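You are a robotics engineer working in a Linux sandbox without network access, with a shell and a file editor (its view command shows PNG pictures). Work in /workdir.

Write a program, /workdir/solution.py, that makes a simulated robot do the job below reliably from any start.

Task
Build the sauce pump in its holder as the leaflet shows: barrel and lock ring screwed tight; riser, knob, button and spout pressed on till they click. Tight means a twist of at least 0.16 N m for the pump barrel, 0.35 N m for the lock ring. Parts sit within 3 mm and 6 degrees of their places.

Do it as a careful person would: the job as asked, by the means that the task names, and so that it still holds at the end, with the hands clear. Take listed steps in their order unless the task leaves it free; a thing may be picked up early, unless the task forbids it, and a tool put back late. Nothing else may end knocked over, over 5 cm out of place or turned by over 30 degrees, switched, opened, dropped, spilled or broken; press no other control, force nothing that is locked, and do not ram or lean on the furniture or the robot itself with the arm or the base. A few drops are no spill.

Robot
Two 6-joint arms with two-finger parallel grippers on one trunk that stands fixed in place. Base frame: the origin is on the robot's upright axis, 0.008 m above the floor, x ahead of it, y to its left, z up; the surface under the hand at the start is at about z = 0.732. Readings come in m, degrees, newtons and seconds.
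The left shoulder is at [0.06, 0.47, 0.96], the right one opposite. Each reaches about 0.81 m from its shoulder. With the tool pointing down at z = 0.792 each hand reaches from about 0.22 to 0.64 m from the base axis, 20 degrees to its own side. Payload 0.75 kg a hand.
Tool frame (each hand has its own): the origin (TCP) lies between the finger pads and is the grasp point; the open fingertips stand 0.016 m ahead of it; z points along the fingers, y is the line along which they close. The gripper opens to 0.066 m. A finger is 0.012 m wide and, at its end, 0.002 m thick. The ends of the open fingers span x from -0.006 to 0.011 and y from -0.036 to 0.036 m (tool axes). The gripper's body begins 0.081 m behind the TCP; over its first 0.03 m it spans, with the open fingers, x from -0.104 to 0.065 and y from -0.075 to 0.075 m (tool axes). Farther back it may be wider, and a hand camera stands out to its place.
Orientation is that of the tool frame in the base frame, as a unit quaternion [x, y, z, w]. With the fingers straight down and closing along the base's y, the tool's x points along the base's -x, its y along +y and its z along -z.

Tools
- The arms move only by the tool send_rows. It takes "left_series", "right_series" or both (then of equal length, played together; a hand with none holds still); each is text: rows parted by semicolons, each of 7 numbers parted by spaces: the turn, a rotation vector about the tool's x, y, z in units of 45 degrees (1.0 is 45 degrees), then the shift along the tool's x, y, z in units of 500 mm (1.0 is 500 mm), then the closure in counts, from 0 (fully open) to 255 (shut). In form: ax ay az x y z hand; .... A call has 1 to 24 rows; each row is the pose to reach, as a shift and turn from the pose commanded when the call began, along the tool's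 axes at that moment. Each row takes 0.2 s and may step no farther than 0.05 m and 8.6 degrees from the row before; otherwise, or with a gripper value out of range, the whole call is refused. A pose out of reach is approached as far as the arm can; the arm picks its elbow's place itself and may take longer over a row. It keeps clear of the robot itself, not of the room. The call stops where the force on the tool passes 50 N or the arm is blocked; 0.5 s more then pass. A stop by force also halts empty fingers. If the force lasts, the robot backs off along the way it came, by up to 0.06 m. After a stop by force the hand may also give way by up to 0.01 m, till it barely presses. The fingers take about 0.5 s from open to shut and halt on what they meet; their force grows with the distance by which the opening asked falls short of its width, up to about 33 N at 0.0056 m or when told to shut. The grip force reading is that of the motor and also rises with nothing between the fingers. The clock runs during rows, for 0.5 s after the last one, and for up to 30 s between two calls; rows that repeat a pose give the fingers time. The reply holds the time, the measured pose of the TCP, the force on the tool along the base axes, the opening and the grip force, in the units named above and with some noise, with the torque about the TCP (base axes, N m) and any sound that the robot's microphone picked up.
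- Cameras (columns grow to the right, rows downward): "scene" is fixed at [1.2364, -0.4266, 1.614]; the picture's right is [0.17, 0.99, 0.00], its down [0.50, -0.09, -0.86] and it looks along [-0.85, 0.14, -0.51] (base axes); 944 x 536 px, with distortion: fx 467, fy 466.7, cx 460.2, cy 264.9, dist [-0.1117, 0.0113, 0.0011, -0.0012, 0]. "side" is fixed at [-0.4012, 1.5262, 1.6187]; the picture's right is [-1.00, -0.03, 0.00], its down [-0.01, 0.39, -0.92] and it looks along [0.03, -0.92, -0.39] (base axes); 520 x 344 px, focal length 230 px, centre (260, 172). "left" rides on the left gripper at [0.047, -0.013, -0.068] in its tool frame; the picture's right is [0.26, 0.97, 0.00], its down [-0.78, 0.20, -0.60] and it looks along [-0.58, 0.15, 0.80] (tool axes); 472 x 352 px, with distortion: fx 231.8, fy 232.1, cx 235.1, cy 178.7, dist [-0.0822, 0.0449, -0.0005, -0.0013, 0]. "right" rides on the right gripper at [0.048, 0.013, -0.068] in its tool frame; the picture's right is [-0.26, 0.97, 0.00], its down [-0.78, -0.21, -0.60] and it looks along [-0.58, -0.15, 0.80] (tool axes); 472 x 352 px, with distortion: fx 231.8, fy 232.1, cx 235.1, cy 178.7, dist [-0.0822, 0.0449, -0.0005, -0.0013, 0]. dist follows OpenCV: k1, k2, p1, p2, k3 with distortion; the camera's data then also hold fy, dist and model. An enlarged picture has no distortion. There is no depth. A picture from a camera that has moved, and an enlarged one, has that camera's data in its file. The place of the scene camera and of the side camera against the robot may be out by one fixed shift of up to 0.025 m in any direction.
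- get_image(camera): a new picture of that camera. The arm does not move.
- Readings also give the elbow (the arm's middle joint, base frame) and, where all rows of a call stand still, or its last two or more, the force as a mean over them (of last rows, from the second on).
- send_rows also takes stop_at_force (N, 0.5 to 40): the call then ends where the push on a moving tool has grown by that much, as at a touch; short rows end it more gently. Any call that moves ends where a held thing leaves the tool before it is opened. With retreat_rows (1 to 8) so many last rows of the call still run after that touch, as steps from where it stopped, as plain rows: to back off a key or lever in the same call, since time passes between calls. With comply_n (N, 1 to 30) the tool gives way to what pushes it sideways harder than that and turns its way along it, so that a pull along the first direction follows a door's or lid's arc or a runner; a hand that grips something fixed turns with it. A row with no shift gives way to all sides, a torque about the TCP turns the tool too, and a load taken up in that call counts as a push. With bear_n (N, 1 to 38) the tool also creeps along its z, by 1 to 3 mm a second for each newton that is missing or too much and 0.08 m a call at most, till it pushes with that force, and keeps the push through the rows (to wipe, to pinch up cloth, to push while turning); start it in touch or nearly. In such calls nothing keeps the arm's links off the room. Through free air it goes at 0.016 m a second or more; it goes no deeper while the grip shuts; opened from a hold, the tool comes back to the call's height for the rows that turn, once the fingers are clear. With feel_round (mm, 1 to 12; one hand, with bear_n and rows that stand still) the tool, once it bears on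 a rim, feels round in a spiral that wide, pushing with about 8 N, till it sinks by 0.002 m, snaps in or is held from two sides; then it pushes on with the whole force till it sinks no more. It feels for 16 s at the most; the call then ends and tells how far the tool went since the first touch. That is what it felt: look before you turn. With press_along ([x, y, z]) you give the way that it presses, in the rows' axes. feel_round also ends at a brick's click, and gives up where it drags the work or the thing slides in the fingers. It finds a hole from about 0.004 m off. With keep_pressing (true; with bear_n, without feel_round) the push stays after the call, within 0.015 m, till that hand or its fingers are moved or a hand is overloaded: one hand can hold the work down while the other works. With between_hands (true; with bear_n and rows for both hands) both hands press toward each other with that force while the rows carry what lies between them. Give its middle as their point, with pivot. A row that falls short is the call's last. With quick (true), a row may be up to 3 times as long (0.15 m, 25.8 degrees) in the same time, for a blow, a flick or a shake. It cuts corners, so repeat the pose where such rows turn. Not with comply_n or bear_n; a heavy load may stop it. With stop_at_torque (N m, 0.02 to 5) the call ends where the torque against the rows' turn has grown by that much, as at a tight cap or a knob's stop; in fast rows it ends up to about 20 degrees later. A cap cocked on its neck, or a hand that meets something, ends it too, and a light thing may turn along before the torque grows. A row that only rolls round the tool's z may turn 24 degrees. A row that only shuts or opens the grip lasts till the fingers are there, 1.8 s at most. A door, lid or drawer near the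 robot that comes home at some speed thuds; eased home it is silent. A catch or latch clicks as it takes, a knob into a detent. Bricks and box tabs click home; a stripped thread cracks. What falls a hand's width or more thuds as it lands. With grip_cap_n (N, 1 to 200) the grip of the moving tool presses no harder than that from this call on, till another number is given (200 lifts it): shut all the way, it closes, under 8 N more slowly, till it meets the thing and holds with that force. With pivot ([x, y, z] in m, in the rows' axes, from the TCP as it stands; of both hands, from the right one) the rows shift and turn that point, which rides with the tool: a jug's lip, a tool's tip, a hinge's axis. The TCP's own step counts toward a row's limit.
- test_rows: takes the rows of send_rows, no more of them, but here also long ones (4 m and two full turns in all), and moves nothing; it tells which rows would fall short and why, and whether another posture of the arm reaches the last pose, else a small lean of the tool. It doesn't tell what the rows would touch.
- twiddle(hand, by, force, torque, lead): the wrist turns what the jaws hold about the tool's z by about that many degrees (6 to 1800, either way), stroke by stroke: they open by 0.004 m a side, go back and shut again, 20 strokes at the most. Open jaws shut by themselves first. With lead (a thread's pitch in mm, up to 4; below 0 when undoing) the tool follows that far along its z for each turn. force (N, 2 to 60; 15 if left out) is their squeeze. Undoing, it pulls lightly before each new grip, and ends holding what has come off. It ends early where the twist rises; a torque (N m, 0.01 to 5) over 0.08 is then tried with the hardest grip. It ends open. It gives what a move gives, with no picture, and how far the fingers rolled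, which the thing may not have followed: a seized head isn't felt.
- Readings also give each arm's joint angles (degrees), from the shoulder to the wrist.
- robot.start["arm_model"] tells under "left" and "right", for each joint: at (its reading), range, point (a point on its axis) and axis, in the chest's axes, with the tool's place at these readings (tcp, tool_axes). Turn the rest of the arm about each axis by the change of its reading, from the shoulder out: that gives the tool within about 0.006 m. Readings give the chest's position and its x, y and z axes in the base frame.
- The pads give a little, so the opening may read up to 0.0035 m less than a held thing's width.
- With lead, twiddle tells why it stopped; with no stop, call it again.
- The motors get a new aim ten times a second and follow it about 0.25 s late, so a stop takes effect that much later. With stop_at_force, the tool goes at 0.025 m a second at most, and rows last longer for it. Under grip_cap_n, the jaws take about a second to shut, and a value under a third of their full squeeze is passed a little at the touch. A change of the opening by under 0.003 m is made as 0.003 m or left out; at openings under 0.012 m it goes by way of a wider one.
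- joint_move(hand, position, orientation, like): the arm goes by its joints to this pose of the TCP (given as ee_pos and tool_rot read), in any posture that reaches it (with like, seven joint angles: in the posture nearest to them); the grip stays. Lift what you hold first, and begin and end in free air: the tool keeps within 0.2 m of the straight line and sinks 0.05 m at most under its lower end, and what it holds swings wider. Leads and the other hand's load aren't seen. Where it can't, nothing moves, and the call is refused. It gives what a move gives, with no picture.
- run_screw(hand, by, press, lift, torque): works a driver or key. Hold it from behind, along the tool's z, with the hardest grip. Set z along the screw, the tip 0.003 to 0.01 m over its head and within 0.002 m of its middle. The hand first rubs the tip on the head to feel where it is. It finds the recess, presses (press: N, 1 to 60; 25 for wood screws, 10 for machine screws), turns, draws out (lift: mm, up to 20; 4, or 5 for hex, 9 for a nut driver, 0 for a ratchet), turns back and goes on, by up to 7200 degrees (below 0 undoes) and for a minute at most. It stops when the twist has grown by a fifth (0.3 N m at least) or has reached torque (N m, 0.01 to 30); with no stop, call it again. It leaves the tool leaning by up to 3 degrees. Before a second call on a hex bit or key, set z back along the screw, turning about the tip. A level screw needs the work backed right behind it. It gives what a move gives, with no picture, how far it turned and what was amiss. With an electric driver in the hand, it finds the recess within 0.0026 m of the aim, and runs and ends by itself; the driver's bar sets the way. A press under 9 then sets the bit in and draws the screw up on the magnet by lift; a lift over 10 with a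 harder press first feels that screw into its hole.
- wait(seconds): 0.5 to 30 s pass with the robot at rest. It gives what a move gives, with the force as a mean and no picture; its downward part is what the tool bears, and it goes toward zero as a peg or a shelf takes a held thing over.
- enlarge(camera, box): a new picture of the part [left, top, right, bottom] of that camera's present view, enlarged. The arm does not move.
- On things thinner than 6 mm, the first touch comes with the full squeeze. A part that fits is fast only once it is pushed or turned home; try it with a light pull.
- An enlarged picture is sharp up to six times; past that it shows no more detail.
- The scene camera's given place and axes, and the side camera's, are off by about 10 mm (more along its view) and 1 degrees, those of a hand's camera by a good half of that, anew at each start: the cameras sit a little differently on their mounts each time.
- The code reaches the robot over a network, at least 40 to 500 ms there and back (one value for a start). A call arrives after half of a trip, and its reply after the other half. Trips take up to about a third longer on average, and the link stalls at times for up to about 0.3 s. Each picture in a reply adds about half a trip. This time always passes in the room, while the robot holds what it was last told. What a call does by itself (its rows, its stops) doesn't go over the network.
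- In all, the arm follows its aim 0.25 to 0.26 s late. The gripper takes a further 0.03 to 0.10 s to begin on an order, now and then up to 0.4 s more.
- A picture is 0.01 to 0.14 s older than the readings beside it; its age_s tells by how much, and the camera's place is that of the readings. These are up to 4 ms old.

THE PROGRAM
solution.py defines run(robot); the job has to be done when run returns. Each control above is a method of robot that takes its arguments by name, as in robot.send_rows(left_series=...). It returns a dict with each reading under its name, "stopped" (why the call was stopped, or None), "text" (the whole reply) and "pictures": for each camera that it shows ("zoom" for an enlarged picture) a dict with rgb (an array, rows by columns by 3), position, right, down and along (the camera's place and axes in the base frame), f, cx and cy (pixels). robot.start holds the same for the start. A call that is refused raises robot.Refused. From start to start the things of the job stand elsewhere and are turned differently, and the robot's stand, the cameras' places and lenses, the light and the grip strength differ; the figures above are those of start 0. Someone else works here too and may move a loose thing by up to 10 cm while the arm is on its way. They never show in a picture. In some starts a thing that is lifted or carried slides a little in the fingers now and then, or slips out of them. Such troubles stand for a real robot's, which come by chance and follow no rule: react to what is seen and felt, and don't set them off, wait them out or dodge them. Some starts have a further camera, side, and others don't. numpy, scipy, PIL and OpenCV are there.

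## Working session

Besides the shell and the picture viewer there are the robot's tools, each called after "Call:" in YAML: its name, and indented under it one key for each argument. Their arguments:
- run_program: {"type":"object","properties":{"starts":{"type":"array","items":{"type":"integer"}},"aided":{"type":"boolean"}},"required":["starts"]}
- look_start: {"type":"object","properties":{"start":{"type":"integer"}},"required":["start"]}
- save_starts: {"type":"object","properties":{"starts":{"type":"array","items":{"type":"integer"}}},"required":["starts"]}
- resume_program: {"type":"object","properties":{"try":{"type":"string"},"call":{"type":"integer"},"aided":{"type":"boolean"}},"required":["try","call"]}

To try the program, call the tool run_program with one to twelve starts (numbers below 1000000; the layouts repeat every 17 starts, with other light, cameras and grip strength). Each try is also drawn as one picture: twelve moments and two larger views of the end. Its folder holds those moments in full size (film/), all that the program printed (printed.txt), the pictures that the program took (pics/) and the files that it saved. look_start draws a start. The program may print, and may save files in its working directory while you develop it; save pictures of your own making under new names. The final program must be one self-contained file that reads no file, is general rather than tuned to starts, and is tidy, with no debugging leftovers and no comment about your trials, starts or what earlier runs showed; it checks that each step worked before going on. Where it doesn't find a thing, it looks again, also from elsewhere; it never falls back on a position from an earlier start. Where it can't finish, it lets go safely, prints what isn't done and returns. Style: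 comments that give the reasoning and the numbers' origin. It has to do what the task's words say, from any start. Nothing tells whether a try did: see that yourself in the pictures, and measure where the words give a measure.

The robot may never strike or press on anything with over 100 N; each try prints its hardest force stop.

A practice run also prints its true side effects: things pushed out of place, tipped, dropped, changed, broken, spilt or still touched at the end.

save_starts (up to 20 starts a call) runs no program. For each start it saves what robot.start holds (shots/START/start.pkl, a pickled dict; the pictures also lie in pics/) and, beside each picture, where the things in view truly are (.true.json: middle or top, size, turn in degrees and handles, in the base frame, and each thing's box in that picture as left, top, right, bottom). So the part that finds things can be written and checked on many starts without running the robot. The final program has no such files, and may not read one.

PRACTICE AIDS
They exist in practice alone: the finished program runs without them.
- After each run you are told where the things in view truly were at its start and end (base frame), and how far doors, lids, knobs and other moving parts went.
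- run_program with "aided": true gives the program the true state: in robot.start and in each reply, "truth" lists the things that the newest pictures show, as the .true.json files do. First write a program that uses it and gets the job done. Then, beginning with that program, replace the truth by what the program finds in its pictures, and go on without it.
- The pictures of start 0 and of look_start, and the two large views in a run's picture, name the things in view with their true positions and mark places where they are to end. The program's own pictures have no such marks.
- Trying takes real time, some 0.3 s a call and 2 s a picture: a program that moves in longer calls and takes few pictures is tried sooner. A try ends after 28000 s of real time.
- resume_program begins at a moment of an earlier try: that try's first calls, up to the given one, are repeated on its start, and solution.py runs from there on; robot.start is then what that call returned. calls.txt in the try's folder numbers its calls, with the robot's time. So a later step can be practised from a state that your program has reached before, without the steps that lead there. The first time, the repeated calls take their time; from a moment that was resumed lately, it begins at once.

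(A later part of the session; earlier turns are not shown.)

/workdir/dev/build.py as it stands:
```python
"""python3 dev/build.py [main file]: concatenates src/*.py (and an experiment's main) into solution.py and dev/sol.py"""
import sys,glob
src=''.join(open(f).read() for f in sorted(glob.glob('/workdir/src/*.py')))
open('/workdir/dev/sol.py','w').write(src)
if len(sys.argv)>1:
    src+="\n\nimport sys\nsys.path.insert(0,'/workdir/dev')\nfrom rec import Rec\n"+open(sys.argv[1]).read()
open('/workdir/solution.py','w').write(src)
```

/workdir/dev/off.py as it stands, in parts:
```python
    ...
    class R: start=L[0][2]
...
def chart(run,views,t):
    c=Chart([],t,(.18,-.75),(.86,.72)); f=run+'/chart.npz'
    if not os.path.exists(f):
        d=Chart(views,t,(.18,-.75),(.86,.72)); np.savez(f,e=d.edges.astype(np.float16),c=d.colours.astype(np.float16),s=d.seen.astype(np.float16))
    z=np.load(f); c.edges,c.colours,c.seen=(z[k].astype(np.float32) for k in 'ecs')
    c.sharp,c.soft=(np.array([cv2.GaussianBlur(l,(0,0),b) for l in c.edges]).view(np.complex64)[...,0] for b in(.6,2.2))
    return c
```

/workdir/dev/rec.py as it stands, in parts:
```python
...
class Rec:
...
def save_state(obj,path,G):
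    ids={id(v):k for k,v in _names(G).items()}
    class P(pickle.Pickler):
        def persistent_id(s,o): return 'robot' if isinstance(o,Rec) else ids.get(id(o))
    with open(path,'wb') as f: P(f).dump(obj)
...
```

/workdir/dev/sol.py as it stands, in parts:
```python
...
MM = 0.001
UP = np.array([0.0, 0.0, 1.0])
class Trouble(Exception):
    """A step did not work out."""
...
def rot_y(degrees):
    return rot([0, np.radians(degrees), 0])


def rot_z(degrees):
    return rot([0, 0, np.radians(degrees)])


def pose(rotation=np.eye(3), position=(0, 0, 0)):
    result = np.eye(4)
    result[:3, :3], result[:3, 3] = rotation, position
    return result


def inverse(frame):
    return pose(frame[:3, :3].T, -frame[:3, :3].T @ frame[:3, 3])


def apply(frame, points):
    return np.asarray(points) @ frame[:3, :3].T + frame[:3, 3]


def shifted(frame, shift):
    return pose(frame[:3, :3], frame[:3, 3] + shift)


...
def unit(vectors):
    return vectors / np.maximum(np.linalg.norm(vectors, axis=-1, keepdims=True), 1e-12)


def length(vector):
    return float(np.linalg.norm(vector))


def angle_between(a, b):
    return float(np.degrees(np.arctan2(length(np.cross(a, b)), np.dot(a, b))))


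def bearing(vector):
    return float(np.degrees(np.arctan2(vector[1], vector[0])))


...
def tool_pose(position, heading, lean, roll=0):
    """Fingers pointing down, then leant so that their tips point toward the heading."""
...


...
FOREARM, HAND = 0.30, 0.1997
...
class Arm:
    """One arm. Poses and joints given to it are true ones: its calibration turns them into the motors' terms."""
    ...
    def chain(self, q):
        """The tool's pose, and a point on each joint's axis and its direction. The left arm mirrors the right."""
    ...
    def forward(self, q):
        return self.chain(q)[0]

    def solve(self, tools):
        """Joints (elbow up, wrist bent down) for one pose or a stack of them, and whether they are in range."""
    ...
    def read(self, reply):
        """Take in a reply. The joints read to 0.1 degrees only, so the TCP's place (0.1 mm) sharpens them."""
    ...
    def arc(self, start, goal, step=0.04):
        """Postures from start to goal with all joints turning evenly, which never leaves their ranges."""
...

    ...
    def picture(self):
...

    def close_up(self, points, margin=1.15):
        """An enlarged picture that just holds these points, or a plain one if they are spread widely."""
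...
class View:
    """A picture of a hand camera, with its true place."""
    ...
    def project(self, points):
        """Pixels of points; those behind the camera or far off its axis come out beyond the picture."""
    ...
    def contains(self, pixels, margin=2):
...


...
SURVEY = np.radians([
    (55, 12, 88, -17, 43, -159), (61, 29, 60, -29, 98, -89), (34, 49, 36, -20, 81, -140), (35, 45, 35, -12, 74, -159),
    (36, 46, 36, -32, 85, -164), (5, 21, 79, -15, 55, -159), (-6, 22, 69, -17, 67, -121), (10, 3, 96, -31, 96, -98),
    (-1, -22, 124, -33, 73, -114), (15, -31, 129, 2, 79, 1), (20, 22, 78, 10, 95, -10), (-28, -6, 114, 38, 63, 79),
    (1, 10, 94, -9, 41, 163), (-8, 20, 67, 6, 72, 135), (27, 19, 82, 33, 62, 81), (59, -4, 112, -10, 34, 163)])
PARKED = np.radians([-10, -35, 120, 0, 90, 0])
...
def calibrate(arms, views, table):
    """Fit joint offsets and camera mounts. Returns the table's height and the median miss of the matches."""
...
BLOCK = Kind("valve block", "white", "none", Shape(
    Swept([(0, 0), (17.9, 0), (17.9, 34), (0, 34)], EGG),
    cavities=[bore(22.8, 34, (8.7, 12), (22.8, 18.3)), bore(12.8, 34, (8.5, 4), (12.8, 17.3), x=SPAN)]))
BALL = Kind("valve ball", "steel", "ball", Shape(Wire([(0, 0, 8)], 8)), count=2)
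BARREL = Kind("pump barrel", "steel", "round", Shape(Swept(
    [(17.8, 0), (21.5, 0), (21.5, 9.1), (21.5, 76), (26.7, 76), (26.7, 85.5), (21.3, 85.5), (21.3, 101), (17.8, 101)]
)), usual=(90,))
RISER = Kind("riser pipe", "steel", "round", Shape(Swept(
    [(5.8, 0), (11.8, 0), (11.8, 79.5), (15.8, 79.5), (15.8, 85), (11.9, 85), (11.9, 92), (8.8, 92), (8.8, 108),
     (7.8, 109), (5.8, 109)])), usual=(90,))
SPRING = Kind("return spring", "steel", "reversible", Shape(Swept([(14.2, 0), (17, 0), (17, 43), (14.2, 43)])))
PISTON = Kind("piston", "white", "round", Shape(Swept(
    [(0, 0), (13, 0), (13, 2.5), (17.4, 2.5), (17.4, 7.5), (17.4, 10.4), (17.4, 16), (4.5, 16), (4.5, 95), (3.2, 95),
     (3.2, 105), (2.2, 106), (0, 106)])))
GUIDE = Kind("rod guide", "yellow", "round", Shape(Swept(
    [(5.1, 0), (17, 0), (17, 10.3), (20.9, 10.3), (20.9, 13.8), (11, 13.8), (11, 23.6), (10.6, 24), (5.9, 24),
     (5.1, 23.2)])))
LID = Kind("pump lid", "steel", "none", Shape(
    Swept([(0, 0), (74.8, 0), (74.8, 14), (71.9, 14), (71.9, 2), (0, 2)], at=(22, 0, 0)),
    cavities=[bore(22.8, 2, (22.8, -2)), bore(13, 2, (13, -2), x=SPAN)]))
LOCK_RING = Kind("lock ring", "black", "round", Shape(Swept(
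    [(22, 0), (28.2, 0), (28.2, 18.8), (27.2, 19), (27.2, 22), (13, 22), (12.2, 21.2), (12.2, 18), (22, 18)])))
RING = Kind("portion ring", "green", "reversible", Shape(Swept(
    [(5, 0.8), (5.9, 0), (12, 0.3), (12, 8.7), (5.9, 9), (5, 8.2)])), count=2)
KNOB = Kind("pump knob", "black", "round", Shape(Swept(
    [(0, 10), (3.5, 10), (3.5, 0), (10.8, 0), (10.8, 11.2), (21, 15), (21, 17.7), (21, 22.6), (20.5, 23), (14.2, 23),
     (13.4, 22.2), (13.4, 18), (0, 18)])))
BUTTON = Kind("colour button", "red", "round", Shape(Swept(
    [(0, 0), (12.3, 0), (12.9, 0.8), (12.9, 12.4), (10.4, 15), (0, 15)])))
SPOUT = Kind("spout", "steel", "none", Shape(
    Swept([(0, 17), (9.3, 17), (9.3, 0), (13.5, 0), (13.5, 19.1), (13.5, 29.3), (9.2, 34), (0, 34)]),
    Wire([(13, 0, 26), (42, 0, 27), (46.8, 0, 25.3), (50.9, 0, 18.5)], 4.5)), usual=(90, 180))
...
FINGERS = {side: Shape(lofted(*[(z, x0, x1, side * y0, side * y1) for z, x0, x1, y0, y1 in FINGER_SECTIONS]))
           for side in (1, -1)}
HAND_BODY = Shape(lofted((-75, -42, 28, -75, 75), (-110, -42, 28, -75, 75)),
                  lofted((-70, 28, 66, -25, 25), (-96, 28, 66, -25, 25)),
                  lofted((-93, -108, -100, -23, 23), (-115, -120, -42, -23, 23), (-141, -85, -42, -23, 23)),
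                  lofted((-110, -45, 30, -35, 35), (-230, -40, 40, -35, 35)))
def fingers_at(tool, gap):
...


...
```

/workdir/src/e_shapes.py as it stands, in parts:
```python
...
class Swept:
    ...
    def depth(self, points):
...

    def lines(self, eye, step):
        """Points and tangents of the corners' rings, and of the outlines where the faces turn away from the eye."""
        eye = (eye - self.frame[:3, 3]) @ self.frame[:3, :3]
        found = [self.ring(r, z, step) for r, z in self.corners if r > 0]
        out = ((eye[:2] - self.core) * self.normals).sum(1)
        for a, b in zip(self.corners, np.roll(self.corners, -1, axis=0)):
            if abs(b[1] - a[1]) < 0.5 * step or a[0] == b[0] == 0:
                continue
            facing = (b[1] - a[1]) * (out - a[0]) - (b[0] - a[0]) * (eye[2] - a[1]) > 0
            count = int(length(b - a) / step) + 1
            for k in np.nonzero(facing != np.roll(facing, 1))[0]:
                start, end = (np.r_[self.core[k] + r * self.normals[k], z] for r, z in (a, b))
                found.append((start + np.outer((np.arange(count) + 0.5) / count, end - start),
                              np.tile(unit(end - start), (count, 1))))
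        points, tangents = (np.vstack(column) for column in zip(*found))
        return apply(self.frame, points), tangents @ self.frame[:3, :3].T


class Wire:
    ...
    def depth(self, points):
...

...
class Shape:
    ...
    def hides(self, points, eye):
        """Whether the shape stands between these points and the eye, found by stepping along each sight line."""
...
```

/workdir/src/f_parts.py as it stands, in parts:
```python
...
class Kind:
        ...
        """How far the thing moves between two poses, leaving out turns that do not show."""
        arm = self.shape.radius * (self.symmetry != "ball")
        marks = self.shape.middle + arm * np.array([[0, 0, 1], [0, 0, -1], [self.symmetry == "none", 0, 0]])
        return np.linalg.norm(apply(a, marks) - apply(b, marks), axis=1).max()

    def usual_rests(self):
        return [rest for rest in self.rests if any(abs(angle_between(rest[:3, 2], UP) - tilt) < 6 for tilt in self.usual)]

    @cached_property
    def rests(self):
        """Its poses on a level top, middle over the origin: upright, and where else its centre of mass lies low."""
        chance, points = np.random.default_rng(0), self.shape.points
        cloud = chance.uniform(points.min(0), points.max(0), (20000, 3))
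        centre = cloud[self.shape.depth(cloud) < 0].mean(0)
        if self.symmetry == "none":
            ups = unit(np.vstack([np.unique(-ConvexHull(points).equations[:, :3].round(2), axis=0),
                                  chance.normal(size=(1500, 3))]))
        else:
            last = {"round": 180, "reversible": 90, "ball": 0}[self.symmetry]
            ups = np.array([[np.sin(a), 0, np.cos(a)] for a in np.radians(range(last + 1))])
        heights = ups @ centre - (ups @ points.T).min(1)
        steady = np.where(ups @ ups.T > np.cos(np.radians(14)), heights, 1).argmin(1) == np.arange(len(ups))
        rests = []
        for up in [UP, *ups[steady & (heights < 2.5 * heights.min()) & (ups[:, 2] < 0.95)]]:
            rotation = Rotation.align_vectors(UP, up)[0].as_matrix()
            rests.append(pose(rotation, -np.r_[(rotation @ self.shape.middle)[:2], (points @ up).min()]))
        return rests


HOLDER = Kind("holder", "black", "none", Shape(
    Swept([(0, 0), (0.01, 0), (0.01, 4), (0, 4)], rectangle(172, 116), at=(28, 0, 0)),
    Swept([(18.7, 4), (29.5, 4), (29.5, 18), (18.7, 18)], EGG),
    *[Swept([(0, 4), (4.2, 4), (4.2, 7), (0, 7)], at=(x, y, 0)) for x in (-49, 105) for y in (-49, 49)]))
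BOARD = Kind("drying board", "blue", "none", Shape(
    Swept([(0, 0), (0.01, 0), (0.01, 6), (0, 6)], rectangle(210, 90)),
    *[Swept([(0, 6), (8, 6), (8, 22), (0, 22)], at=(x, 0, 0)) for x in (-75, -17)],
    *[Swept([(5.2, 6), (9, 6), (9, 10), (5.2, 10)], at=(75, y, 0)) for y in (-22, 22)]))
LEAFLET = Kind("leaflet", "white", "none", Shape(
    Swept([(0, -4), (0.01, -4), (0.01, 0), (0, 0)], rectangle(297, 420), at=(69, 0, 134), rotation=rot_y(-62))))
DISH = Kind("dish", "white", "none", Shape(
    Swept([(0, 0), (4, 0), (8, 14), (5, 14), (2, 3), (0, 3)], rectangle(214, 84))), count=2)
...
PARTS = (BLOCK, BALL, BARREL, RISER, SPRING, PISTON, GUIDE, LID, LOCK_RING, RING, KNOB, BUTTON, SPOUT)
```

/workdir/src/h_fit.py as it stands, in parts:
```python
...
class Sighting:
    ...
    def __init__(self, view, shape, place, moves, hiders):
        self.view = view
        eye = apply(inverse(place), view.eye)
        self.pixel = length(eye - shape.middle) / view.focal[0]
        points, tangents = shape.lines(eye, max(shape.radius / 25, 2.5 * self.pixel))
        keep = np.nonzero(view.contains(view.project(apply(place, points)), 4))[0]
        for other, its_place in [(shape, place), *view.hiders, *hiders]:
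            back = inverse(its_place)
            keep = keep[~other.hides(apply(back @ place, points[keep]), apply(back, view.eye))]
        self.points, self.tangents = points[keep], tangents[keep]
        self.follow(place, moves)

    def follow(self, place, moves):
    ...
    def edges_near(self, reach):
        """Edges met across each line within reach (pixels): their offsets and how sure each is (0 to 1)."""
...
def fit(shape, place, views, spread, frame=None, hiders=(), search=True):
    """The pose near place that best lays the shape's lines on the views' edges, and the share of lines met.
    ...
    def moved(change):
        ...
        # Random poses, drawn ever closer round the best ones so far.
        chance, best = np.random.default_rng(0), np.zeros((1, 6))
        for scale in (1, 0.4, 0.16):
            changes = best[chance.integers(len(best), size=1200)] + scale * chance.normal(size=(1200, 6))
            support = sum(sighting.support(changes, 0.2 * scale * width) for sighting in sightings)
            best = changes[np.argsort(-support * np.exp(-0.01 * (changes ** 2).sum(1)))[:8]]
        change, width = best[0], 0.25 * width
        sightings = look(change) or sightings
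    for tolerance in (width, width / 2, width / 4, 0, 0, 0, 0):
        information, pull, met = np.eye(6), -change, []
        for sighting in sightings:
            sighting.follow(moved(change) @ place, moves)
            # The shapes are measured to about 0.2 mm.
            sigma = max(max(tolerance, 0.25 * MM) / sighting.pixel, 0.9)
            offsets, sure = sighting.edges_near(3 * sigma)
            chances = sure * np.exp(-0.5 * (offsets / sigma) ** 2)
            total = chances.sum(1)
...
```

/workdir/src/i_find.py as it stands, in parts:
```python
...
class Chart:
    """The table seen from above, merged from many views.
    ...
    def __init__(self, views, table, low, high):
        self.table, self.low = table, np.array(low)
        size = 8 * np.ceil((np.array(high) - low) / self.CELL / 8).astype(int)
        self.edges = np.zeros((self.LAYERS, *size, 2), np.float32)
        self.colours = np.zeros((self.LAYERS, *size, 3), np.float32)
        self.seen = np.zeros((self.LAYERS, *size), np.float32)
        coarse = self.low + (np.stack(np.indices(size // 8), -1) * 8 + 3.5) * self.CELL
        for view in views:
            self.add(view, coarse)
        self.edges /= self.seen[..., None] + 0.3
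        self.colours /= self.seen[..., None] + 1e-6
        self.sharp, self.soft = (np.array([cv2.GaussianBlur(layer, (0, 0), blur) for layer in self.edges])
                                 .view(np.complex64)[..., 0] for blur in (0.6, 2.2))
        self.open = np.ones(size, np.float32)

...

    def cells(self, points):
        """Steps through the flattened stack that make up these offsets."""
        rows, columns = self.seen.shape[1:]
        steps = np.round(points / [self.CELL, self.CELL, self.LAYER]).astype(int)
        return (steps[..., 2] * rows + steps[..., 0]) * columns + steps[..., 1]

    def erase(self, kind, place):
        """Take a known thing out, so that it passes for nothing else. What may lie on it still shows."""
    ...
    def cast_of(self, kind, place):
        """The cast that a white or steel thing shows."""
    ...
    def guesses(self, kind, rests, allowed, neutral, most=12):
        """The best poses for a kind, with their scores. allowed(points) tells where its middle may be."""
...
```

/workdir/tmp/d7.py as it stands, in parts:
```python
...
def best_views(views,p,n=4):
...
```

```bash
cd /workdir && cat dev/util.py dev/mv9.py | head -80; grep -n "leaf\|lookpose" dev/exp_model.py | head; sed -n 1,12p runs/012_start21/calls.txt 2>/dev/null | cut -c1-200; tail -5 runs/012_start21/printed.txt | cut -c1-900
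```

```text
import cv2, numpy as np
def sheet(ims,path,cols=4,size=None,labels=None):
    size=size or ims[0].shape[1::-1]; ims=[cv2.resize(np.ascontiguousarray(i),size,interpolation=cv2.INTER_AREA) for i in ims]
    if labels:
        for i,l in zip(ims,labels): cv2.putText(i,str(l),(4,16),0,0.5,(255,255,0),1,cv2.LINE_AA)
    ims+=[ims[0]*0]*(-len(ims)%cols)
    cv2.imwrite(path,np.vstack([np.hstack(ims[k:k+cols]) for k in range(0,len(ims),cols)])[...,::-1])
def gam(im,g=0.7): return (255*(im/255.)**g).astype(np.uint8)
"""views of model.pkl as View objects"""
import pickle,sys
sys.path.insert(0,'/workdir/dev')
from sol import *
from util import *
M=pickle.load(open('/workdir/runs/009_start0/model.pkl','rb'))
def mk(o):
    v=View.__new__(View); v.rgb=o['rgb']; v.place=o['place'].copy(); v.eye=v.place[:3,3]; v.focal=o['focal']; v.centre=o['centre']; v.dist=o['dist']; v.tool=o['tool']; v.gap=o['gap']; v.tools=o['tools']; v.gaps=o['gaps']; v.name=o['arm']
    return v
V=[mk(o) for o in M['out']]; TABLE=M['table']
def rect(v,F,xr,yr,cell,grid=10,g=0.6):
    """picture on plane z=0 of frame F; x right, y up, mm"""
    x,y=np.meshgrid(np.arange(xr[0],xr[1],cell),np.arange(yr[1],yr[0],-cell))
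    px=v.project(apply(F,np.stack([x,y,0*x],-1)*MM)).astype(np.float32)
    im=gam(cv2.remap(v.rgb,px,None,cv2.INTER_CUBIC),g); ov=im.copy()
    for a in np.arange(np.ceil(xr[0]/grid)*grid,xr[1],grid):
        c=int((a-xr[0])/cell); cv2.line(ov,(c,0),(c,im.shape[0]),(0,255,255) if a else (255,0,0),1)
    for a in np.arange(np.ceil(yr[0]/grid)*grid,yr[1],grid):
        c=int((yr[1]-a)/cell); cv2.line(ov,(0,c),(im.shape[1],c),(0,255,255) if a else (255,0,0),1)
    im=cv2.addWeighted(im,.7,ov,.3,0)
    for a in np.arange(np.ceil(xr[0]/grid)*grid,xr[1],grid): cv2.putText(im,f'{a:g}',(int((a-xr[0])/cell)+1,im.shape[0]-3),0,0.33,(255,255,0),1,cv2.LINE_AA)
    for a in np.arange(np.ceil(yr[0]/grid)*grid,yr[1],grid): cv2.putText(im,f'{a:g}',(1,int((yr[1]-a)/cell)-2),0,0.33,(255,255,0),1,cv2.LINE_AA)
    return im
def hcat(ims,path):
    h=max(i.shape[0] for i in ims); cv2.imwrite(path,np.hstack([np.pad(i,((0,h-i.shape[0]),(0,4),(0,0))) for i in ims])[...,::-1])
for v in V: v.hiders=fingers_at(v.tool,v.gap)
def overlay(v,things,hiders=(),scale=2,g=0.7):
    im=cv2.resize(gam(v.rgb,g),None,fx=scale,fy=scale,interpolation=cv2.INTER_CUBIC)
    for sh,P in things:
        s=Sighting(v,sh,P,[np.eye(4)],hiders)
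        for p in s.pixels: cv2.circle(im,tuple(np.round(((p+0.5)*scale-0.5)*8).astype(int)),8,(0,255,255),-1,cv2.LINE_AA,3)
    return im
def heat(views,places,rr,zz,core=((0,0,0),),cell=0.1):
    """edge support of the rings (r,z)"""
    c,n=outline(*core); c,n=c[::12],n[::12]
    r,z=np.meshgrid(np.arange(*rr,cell)*MM,np.arange(zz[1],zz[0],-cell)*MM); tot=0
    for v,P in zip(views,places):
        f=v.edges; f=f/(np.hypot(f[...,:1],f[...,1:])+0.35); acc=0
        for ck,nk in zip(c,n):
            X=apply(P,np.stack([ck[0]+r*nk[0],ck[1]+r*nk[1],z],-1)); p=v.project(X)
            t=unit(v.project(X+1e-4*(P[:3,:3]@[-nk[1],nk[0],0]))-p)
            d=np.stack([t[...,1]**2-t[...,0]**2,-2*t[...,0]*t[...,1]],-1)
            s=sample(f,p); a=(s*d).sum(-1); acc=acc+np.maximum(a-2*np.sqrt(np.maximum((s**2).sum(-1)-a*a,0)),0)
        tot=tot+acc/len(c)
    tot/=len(views)
    from scipy.ndimage import maximum_filter
    pk=np.argwhere((tot==maximum_filter(tot,7))&(tot>0.07)); pk=sorted(pk,key=lambda k:-tot[tuple(k)])[:22]
    print('  '+' '.join(f"({r[tuple(k)]*1e3:.1f},{z[tuple(k)]*1e3:.1f}:{tot[tuple(k)]*100:.0f})" for k in pk))
    return tot
22:    def lookpose(a,X,head,ang,dist,beta):
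39:                    T=lookpose(a,X,bearing(X-a.shoulder)+dh+e,ang,dist,beta)
53:        R.swing(lookpose(R,X+[0,0,0.03],90,85,0.3,30)); c=R.tool@R.mount
1 4.0 s send_rows
2 6.6 s send_rows
3 12.0 s send_rows
4 14.2 s send_rows
5 14.3 s get_image
6 17.4 s send_rows
7 17.4 s get_image
8 19.5 s send_rows
9 19.5 s get_image
10 21.0 s send_rows
11 21.1 s get_image
12 22.7 s send_rows
left joints allow a turn about the tool's z of: [170.0, -170.0]
chest position: [-0.0001, 0.0001, 0.9601]
chest axes: [[1.0, 0.0, 0.0], [0.0, 1.0, 0.0], [0.0, 0.0, 1.0]]
head pan, tilt: [4.1, 43.1]
stops so far: 5, the hardest at 61 N
```

```bash
cd /workdir && python3 - <<'EOF'
s=open('src/h_fit.py').read()
# per-view shifts
s=s.replace('''        self.view = view
        eye = apply''','''        self.view, self.shift = view, np.zeros(2)
        eye = apply''')
a=s.index('    for tolerance in (width,'); 
s=s[:a]+'''    # The cameras' places are known to a millimetre only, so each view but the last may shift by about that much.
    state = np.r_[change, np.zeros(2 * len(sightings))]
    for tolerance in (width, width / 2, width / 4, 0, 0, 0, 0):
        information, pull, met = np.eye(len(state)), -state, []
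        for k, sighting in enumerate(sightings):
            own, play = np.r_[:6, 6 + 2 * k, 7 + 2 * k], (sighting is not sightings[-1]) * 0.7 * MM / sighting.pixel
            sighting.follow(moved(state[:6]) @ place, moves)
            sighting.pixels += play * state[own[6:]]
            # The shapes are measured to about 0.2 mm.
            sigma = max(max(tolerance, 0.25 * MM) / sighting.pixel, 0.9)
            offsets, sure = sighting.edges_near(3 * sigma)
            chances = sure * np.exp(-0.5 * (offsets / sigma) ** 2)
            total = chances.sum(1)
            slopes = np.c_[np.einsum("pak,pa->pk", sighting.slopes, sighting.across), play * sighting.across]
            # Neighbouring points err alike, so a view counts as 40 measurements at the most.
            weight = min(1, 40 / len(total)) / sigma ** 2 / (total + 0.15)
            information[np.ix_(own, own)] += slopes.T @ (slopes * (weight * total)[:, None])
            pull[own] += slopes.T @ (weight * (chances * offsets).sum(1))
            met.append(chances.max(1))
        state = state + 1.2 * np.linalg.solve(information, pull)
    return moved(state[:6]) @ place, float(np.concatenate(met).mean())
'''
s=s.replace("        self.view, self.shift = view, np.zeros(2)\n","        self.view = view\n")
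open('src/h_fit.py','w').write(s)

s=open('src/e_shapes.py').read()
s=s.replace('''    def lines(self, eye, step):
        found = [piece''','''    @cached_property
    def skin(self):
        """Points spread over the surface, a few millimetres apart: random ones are slid onto it."""
        spacing, chance = max(2.5 * MM, self.radius / 25), np.random.default_rng(0)
        points = chance.uniform(self.points.min(0) - 3 * MM, self.points.max(0) + 3 * MM, (12000, 3))
        for _ in range(3):
            slope = np.stack([self.depth(points + step) - self.depth(points - step) for step in 0.5 * MM * np.eye(3)], -1)
            points -= unit(slope) * self.depth(points)[:, None]
        points = np.vstack([self.points, points])
        points = points[np.abs(self.depth(points)) < 0.3 * MM]
        return points[np.unique(np.round(points / spacing), axis=0, return_index=True)[1]]

    def lines(self, eye, step):
        found = [piece''')
open('src/e_shapes.py','w').write(s)

s=open('src/f_parts.py').read()
s=s.replace('''    def usual_rests(self):''','''    def plain(self, place):
        """The same pose without the turns that do not show: ends that are alike point up, and y lies level."""
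        if self.symmetry == "none":
            return place
        axis = UP if self.symmetry == "ball" else place[:3, 2]
        axis = -axis if self.symmetry == "reversible" and axis[2] < 0 else axis
        rotation = rot_z(bearing(axis)) @ rot_y(angle_between(axis, UP))
        return pose(rotation, apply(place, self.shape.middle) - rotation @ self.shape.middle)

    def usual_rests(self):''')
open('src/f_parts.py','w').write(s)
EOF
cat > src/j_bench.py <<'EOF'


# ---------------------------------------------------------------- moving about and looking

SAFE = 20 * MM  # kept from all things on the way; the arm cuts corners by up to 15 mm
FLOOR = 40 * MM  # a further height kept on the way: together they clear a lying barrel that someone has moved


class Thing:
    def __init__(self, kind, place):
        self.kind, self.shape, self.place, self.views = kind, kind.shape, kind.plain(place), []

    @property
    def middle(self):
        return apply(self.place, self.shape.middle)

    @property
    def skin(self):
        return apply(self.place, self.shape.skin)


def strain(q):
    """A cost for postures near the joints' limits, where the arm is least exact and has no room to correct."""
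    _, _, elbow, forearm, wrist, roll = np.moveaxis(np.abs(np.degrees(q)), -1, 0)
    excess = [(50 - elbow) / 18, (forearm - 60) / 35, (35 - wrist) / 15, (wrist - 103) / 14, (roll - 150) / 18]
    return (np.maximum(excess, 0) ** 2).sum(0)


def hand_clearance(points, gap):
    """Least distances of the fingers and of the gripper's body from points in tool axes."""
    folded = np.stack([points[..., 0], np.abs(points[..., 1]) - gap / 2, points[..., 2]], -1)
    return FINGERS[1].depth(folded).min(-1, initial=1), HAND_BODY.depth(points).min(-1, initial=1)


def hand_corners(gap):
    return np.vstack([apply(place, shape.points) for shape, place in fingers_at(np.eye(4), gap)])


class Bench:
    """The arms and what is known to lie on the table. One arm works at a time while the other is parked."""

    def __init__(self, robot):
        self.arms = [Arm(robot, "left"), Arm(robot, "right")]
        self.table, self.things, self.working = 0.738, [], None
        self.held, self.grip = None, None

    def obstacles(self, *but):
        return np.vstack([np.zeros((0, 3))] + [thing.skin for thing in self.things if thing not in (self.held, *but)])

    def hiders(self, *but):
        return [(thing.shape, thing.place) for thing in self.things if thing not in but]

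    def clearance(self, arm, q, points, floor=FLOOR):
        """The least distance of an arm and its load from these points and from the level floor above the table."""
        tool, joints, _ = arm.chain(q)
        local = apply(inverse(tool), points)
        local = local[np.linalg.norm(local + [0, 0, 0.06], axis=1) < 0.26]
        corners = np.vstack([hand_corners(arm.gap), HAND_BODY.points])
        forearm = joints[3] - joints[2]
        high = points[points[:, 2] > joints[3, 2] - 0.1] - joints[2]
        high -= np.outer(np.clip(high @ forearm / FOREARM ** 2, 0, 1), forearm)
        gaps = [*hand_clearance(local, arm.gap), np.linalg.norm(high, axis=1).min(initial=1) - 45 * MM]
        if self.held and arm is self.working:
            shape = self.held.shape
            corners = np.vstack([corners, apply(self.grip, shape.skin)])
            local = apply(inverse(self.grip), local)
            gaps.append(shape.depth(local[np.linalg.norm(local - shape.middle, axis=1) < shape.radius + SAFE]).min(initial=1))
        return min(*gaps, (corners @ tool[2, :3]).min() + tool[2, 3] - self.table - floor)

    def raised(self, arm, q, height):
        """The same posture with the tool at least this high, drawn toward the shoulder if the reach needs it."""
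        tool = arm.forward(q)
        if tool[2, 3] >= self.table + height:
            return q
        inward = unit((arm.shoulder - tool[:3, 3]) * [1, 1, 0])
        choices, fine = arm.solve([shifted(tool, (self.table + height - tool[2, 3]) * UP + pull * inward)
                                   for pull in np.arange(0, 0.1, 0.01)])
        fine &= np.abs(choices - q).max(1) < 1.5
        return choices[fine.argmax()] if fine.any() else q - [0, (self.table + height - tool[2, 3]) / 0.5, 0, 0, 0, 0]

    def travel(self, arm, goal):
        """Go to a posture by the lowest way that is free."""
        if self.working not in (None, arm):
            self.travel(self.working, PARKED)
        self.working, points = arm, self.obstacles()
        ends = [(self.clearance(arm, q, points) - 3 * MM, arm.forward(q)[:3, 3]) for q in (arm.q, goal)]
        for height in (0, 0.08, 0.11, 0.14, 0.18, 0.22, 0.27, 0.33, 0.4):
            corners = [arm.q, self.raised(arm, arm.q, height), self.raised(arm, goal, height), goal]
            path = np.vstack([arm.arc(a, b, 0.03) for a, b in zip(corners, corners[1:])])
            # Near its ends the way may be as tight as they are.
            if all(self.clearance(arm, q, points) >= min(SAFE, *[room + 0.25 * length(arm.forward(q)[:3, 3] - end)
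                                                                 for room, end in ends]) for q in path):
                break
        else:
            raise Trouble("there is no free way for the arm")
        if arm.follow(path):
            raise Trouble("the arm met something on its way")

    def viewpoint(self, arms, thing, slant):
        """An arm and a posture from which a thing shows at about this slant, from a side not seen yet."""
        middle, points, choices = thing.middle, self.obstacles(), []
        back = max(2.6 * thing.shape.radius - 0.1, 0)
        # Where the thing is to stand in tool axes: ahead of the fingers, or on the side that the camera faces.
        stances = np.array([(0.005, 0, 0.1), (0.005, 0, 0.15), (-0.05, 0, 0.08), (-0.1, 0, 0.06), (-0.08, 0, 0.15)])
        stances += back * unit(stances - [0.047, 0, -0.068])
        for arm in arms:
            outward = bearing(middle - arm.shoulder)
            turns = [tool_pose((0, 0, 0), outward + side, lean, roll - side) for roll in range(-150, 151, 30)
                     for side, lean in ((0, 0), (0, 20), (0, 40), (0, 55), (60, 30), (-60, 30), (180, 20))]
            tools = np.array([shifted(turn, middle - turn[:3, :3] @ stance) for turn in turns for stance in stances])
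            q, fine = arm.solve(tools)
            sights = (tools @ arm.mount)[:, :3, 3] - middle
            cost = (strain(q) + np.abs(q - arm.q).max(1) / 3 + 1.5 * (arm is not self.working)
                    + 15 * np.linalg.norm(sights, axis=1) + np.abs(np.degrees(np.arccos(unit(sights)[:, 2])) - slant) / 10)
            for view in thing.views[-3:]:
                cost += 5 * np.exp(7 * (unit(sights) @ unit(view.eye - middle) - 1))
            choices += [(cost[k], arm, q[k], middle + sights[k]) for k in np.nonzero(fine)[0]]
        best, marks = (np.inf, None, None), thing.skin[::len(thing.skin) // 20 + 1]
        for cost, arm, q, eye in sorted(choices, key=lambda choice: choice[0]):
            if cost >= best[0]:
                break
            if self.clearance(arm, q, points) > SAFE:
                hidden = [shape.hides(apply(inverse(place), marks), apply(inverse(place), eye))
                          for shape, place in self.hiders(thing)]
                best = min(best, (cost + 6 * np.any(hidden, axis=0).mean(), arm, q), key=lambda choice: choice[0])
        if best[1] is None:
            raise Trouble(f"no camera gets a view of the {thing.kind.name}")
        return best[1:]

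    def snap(self, arm, thing, margin=8 * MM):
        """A close-up of a thing from where the arm stands."""
        around = margin * np.vstack([np.eye(3), -np.eye(3)])
        thing.views.append(arm.close_up((thing.skin[::5, None] + around).reshape(-1, 3)))

    def look(self, thing, slant, margin=8 * MM):
        arm, q = self.viewpoint([self.working] if self.held else self.arms, thing, slant)
        self.travel(arm, q)
        self.snap(arm, thing, margin)

    def measure(self, thing, spread, count=2):
        """Fit a thing to its newest close-ups. Returns the share of its lines that were met."""
        place, share = fit(thing.shape, thing.place, thing.views[-count:], spread, hiders=self.hiders(thing))
        thing.place = thing.kind.plain(place)
        return share

    def sweep(self):
        """Pictures of the whole table."""
        views = []
        for arm in self.arms:
            for q in SURVEY:
                self.travel(arm, q)
                views.append(arm.picture())
        return views
EOF
python3 dev/build.py && cat > tmp/t1.py <<'EOF'
import sys; sys.path.insert(0,'/workdir/dev')
from off import *
for k in PARTS+(HOLDER,BOARD,LEAFLET,DISH):
    t=time.time(); print(k.name,len(k.shape.skin),round(time.time()-t,2),end='; ')
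EOF
python3 tmp/t1.py
```

```text
valve block 3720 0.09; valve ball 183 0.04; pump barrel 4312 0.02; riser pipe 2303 0.02; return spring 1695 0.02; piston 1115 0.02; rod guide 1143 0.02; pump lid 4020 0.03; lock ring 1922 0.02; portion ring 359 0.02; pump knob 925 0.02; colour button 407 0.02; spout 1164 0.06; holder 2896 0.12; drying board 2060 0.08; leaflet 1881 0.05; dish 2254 0.05; 
```

```bash
cd /workdir && sed -i 's/spacing, chance = max(2.5 \* MM, self.radius \/ 25)/spacing, chance = max(3 * MM, self.radius \/ 18)/' src/e_shapes.py && python3 - <<'EOF'
s=open('src/i_find.py').read()
s=s.replace("        self.table, self.low = table, np.array(low)\n","        self.views, self.table, self.low = views, table, np.array(low)\n")
s=s.replace('''    def cells(self, points):''','''    def best_views(self, point, count=4):
        """The views that show a point nearest and steepest, the best one last."""
        showing = [view for view in self.views if view.contains(view.project(point), 15) and not any(
            shape.hides(apply(inverse(place), [point]), apply(inverse(place), view.eye)) for shape, place in view.hiders)]
        return sorted(showing, key=lambda view: (view.eye[2] - point[2]) / length(view.eye - point) ** 2)[-count:]

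    def cells(self, points):''')
open('src/i_find.py','w').write(s)
s=open('dev/off.py').read()
s=s.replace("c=Chart([],t,(.18,-.75),(.86,.72)); f=","c=Chart([],t,(.18,-.75),(.86,.72)); c.views=views; f=")
open('dev/off.py','w').write(s)
EOF
cat > dev/exp_looks.py <<'EOF'
import pickle,time,rec
def run(robot):
    robot=Rec(robot); b=Bench(robot)
    for a in b.arms: a.follow(a.arc(a.q,PARKED))
    truth={}; views=[]
    for a in b.arms:
        for q in SURVEY:
            b.travel(a,q); r=robot.get_image(camera=a.name); views.append(View(r['pictures'][a.name],a))
            for x in r.get('truth',[]):
                if not any(n==x['name'] and length(np.array(c)-x['centre'])<.012 for n,c in truth): truth[(x['name'],tuple(x['centre']))]=x
    truth=list(truth.values())
    b.table,miss=calibrate(b.arms,views,b.table); c=Chart(views,b.table,(.18,-.75),(.86,.72)); neutral=None; sites=[]
    for k in(LID,HOLDER,BOARD,LEAFLET,DISH,BLOCK,GUIDE,BUTTON,RING,LOCK_RING,KNOB,PISTON,BARREL,RISER,SPOUT,SPRING,BALL):
        g=c.guesses(k,k.usual_rests(),lambda p:np.ones(len(p),bool),neutral); R=[]
        for sc,P in g:
            Q,sh=fit(k.shape,P,c.best_views(apply(P,k.shape.middle)),(4,4,2,2,2,6)); R.append((sc*sh,sc,Thing(k,Q)))
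        R.sort(key=lambda r:-r[0]); S=[]
        for r in R:
            if all(length(r[2].middle-s.middle)>(.03 if k is not DISH else .09) for s in S) and (k is not DISH or r[1]>.3): S.append(r[2])
        T=[np.array(x['centre']) for x in truth if k.name in x['name'] and k not in(DISH,LEAFLET)]
        S=S[:k.count+(k in(RISER,SPOUT,BALL))]
        for x in T:
            if all(length((s.middle-x)[:2])>.025 for s in S): th=Thing(k,k.usual_rests()[0]); th.place=shifted(th.place,x-th.middle); th.told=True; S.append(th)
        for th in S:
            ok=not T or min(length((th.middle-x)[:2]) for x in T)<.025
            if k not in(DISH,LEAFLET) and (k.colour=='steel' or k in(HOLDER,BOARD)):
                try: b.look(th,15,.015); b.look(th,40,.015)
                except Trouble as e: print(k.name,e)
            sites.append((th,ok))
            if ok: b.things.append(th); c.erase(k,th.place)
        if k is LID: neutral=c.cast_of(LID,S[0].place)
    rec.save_state(dict(b=b,sites=sites,truth=truth,neutral=neutral,views=views),'state.pkl',globals())
EOF
python3 dev/build.py dev/exp_looks.py
```

```text
(no output)
```

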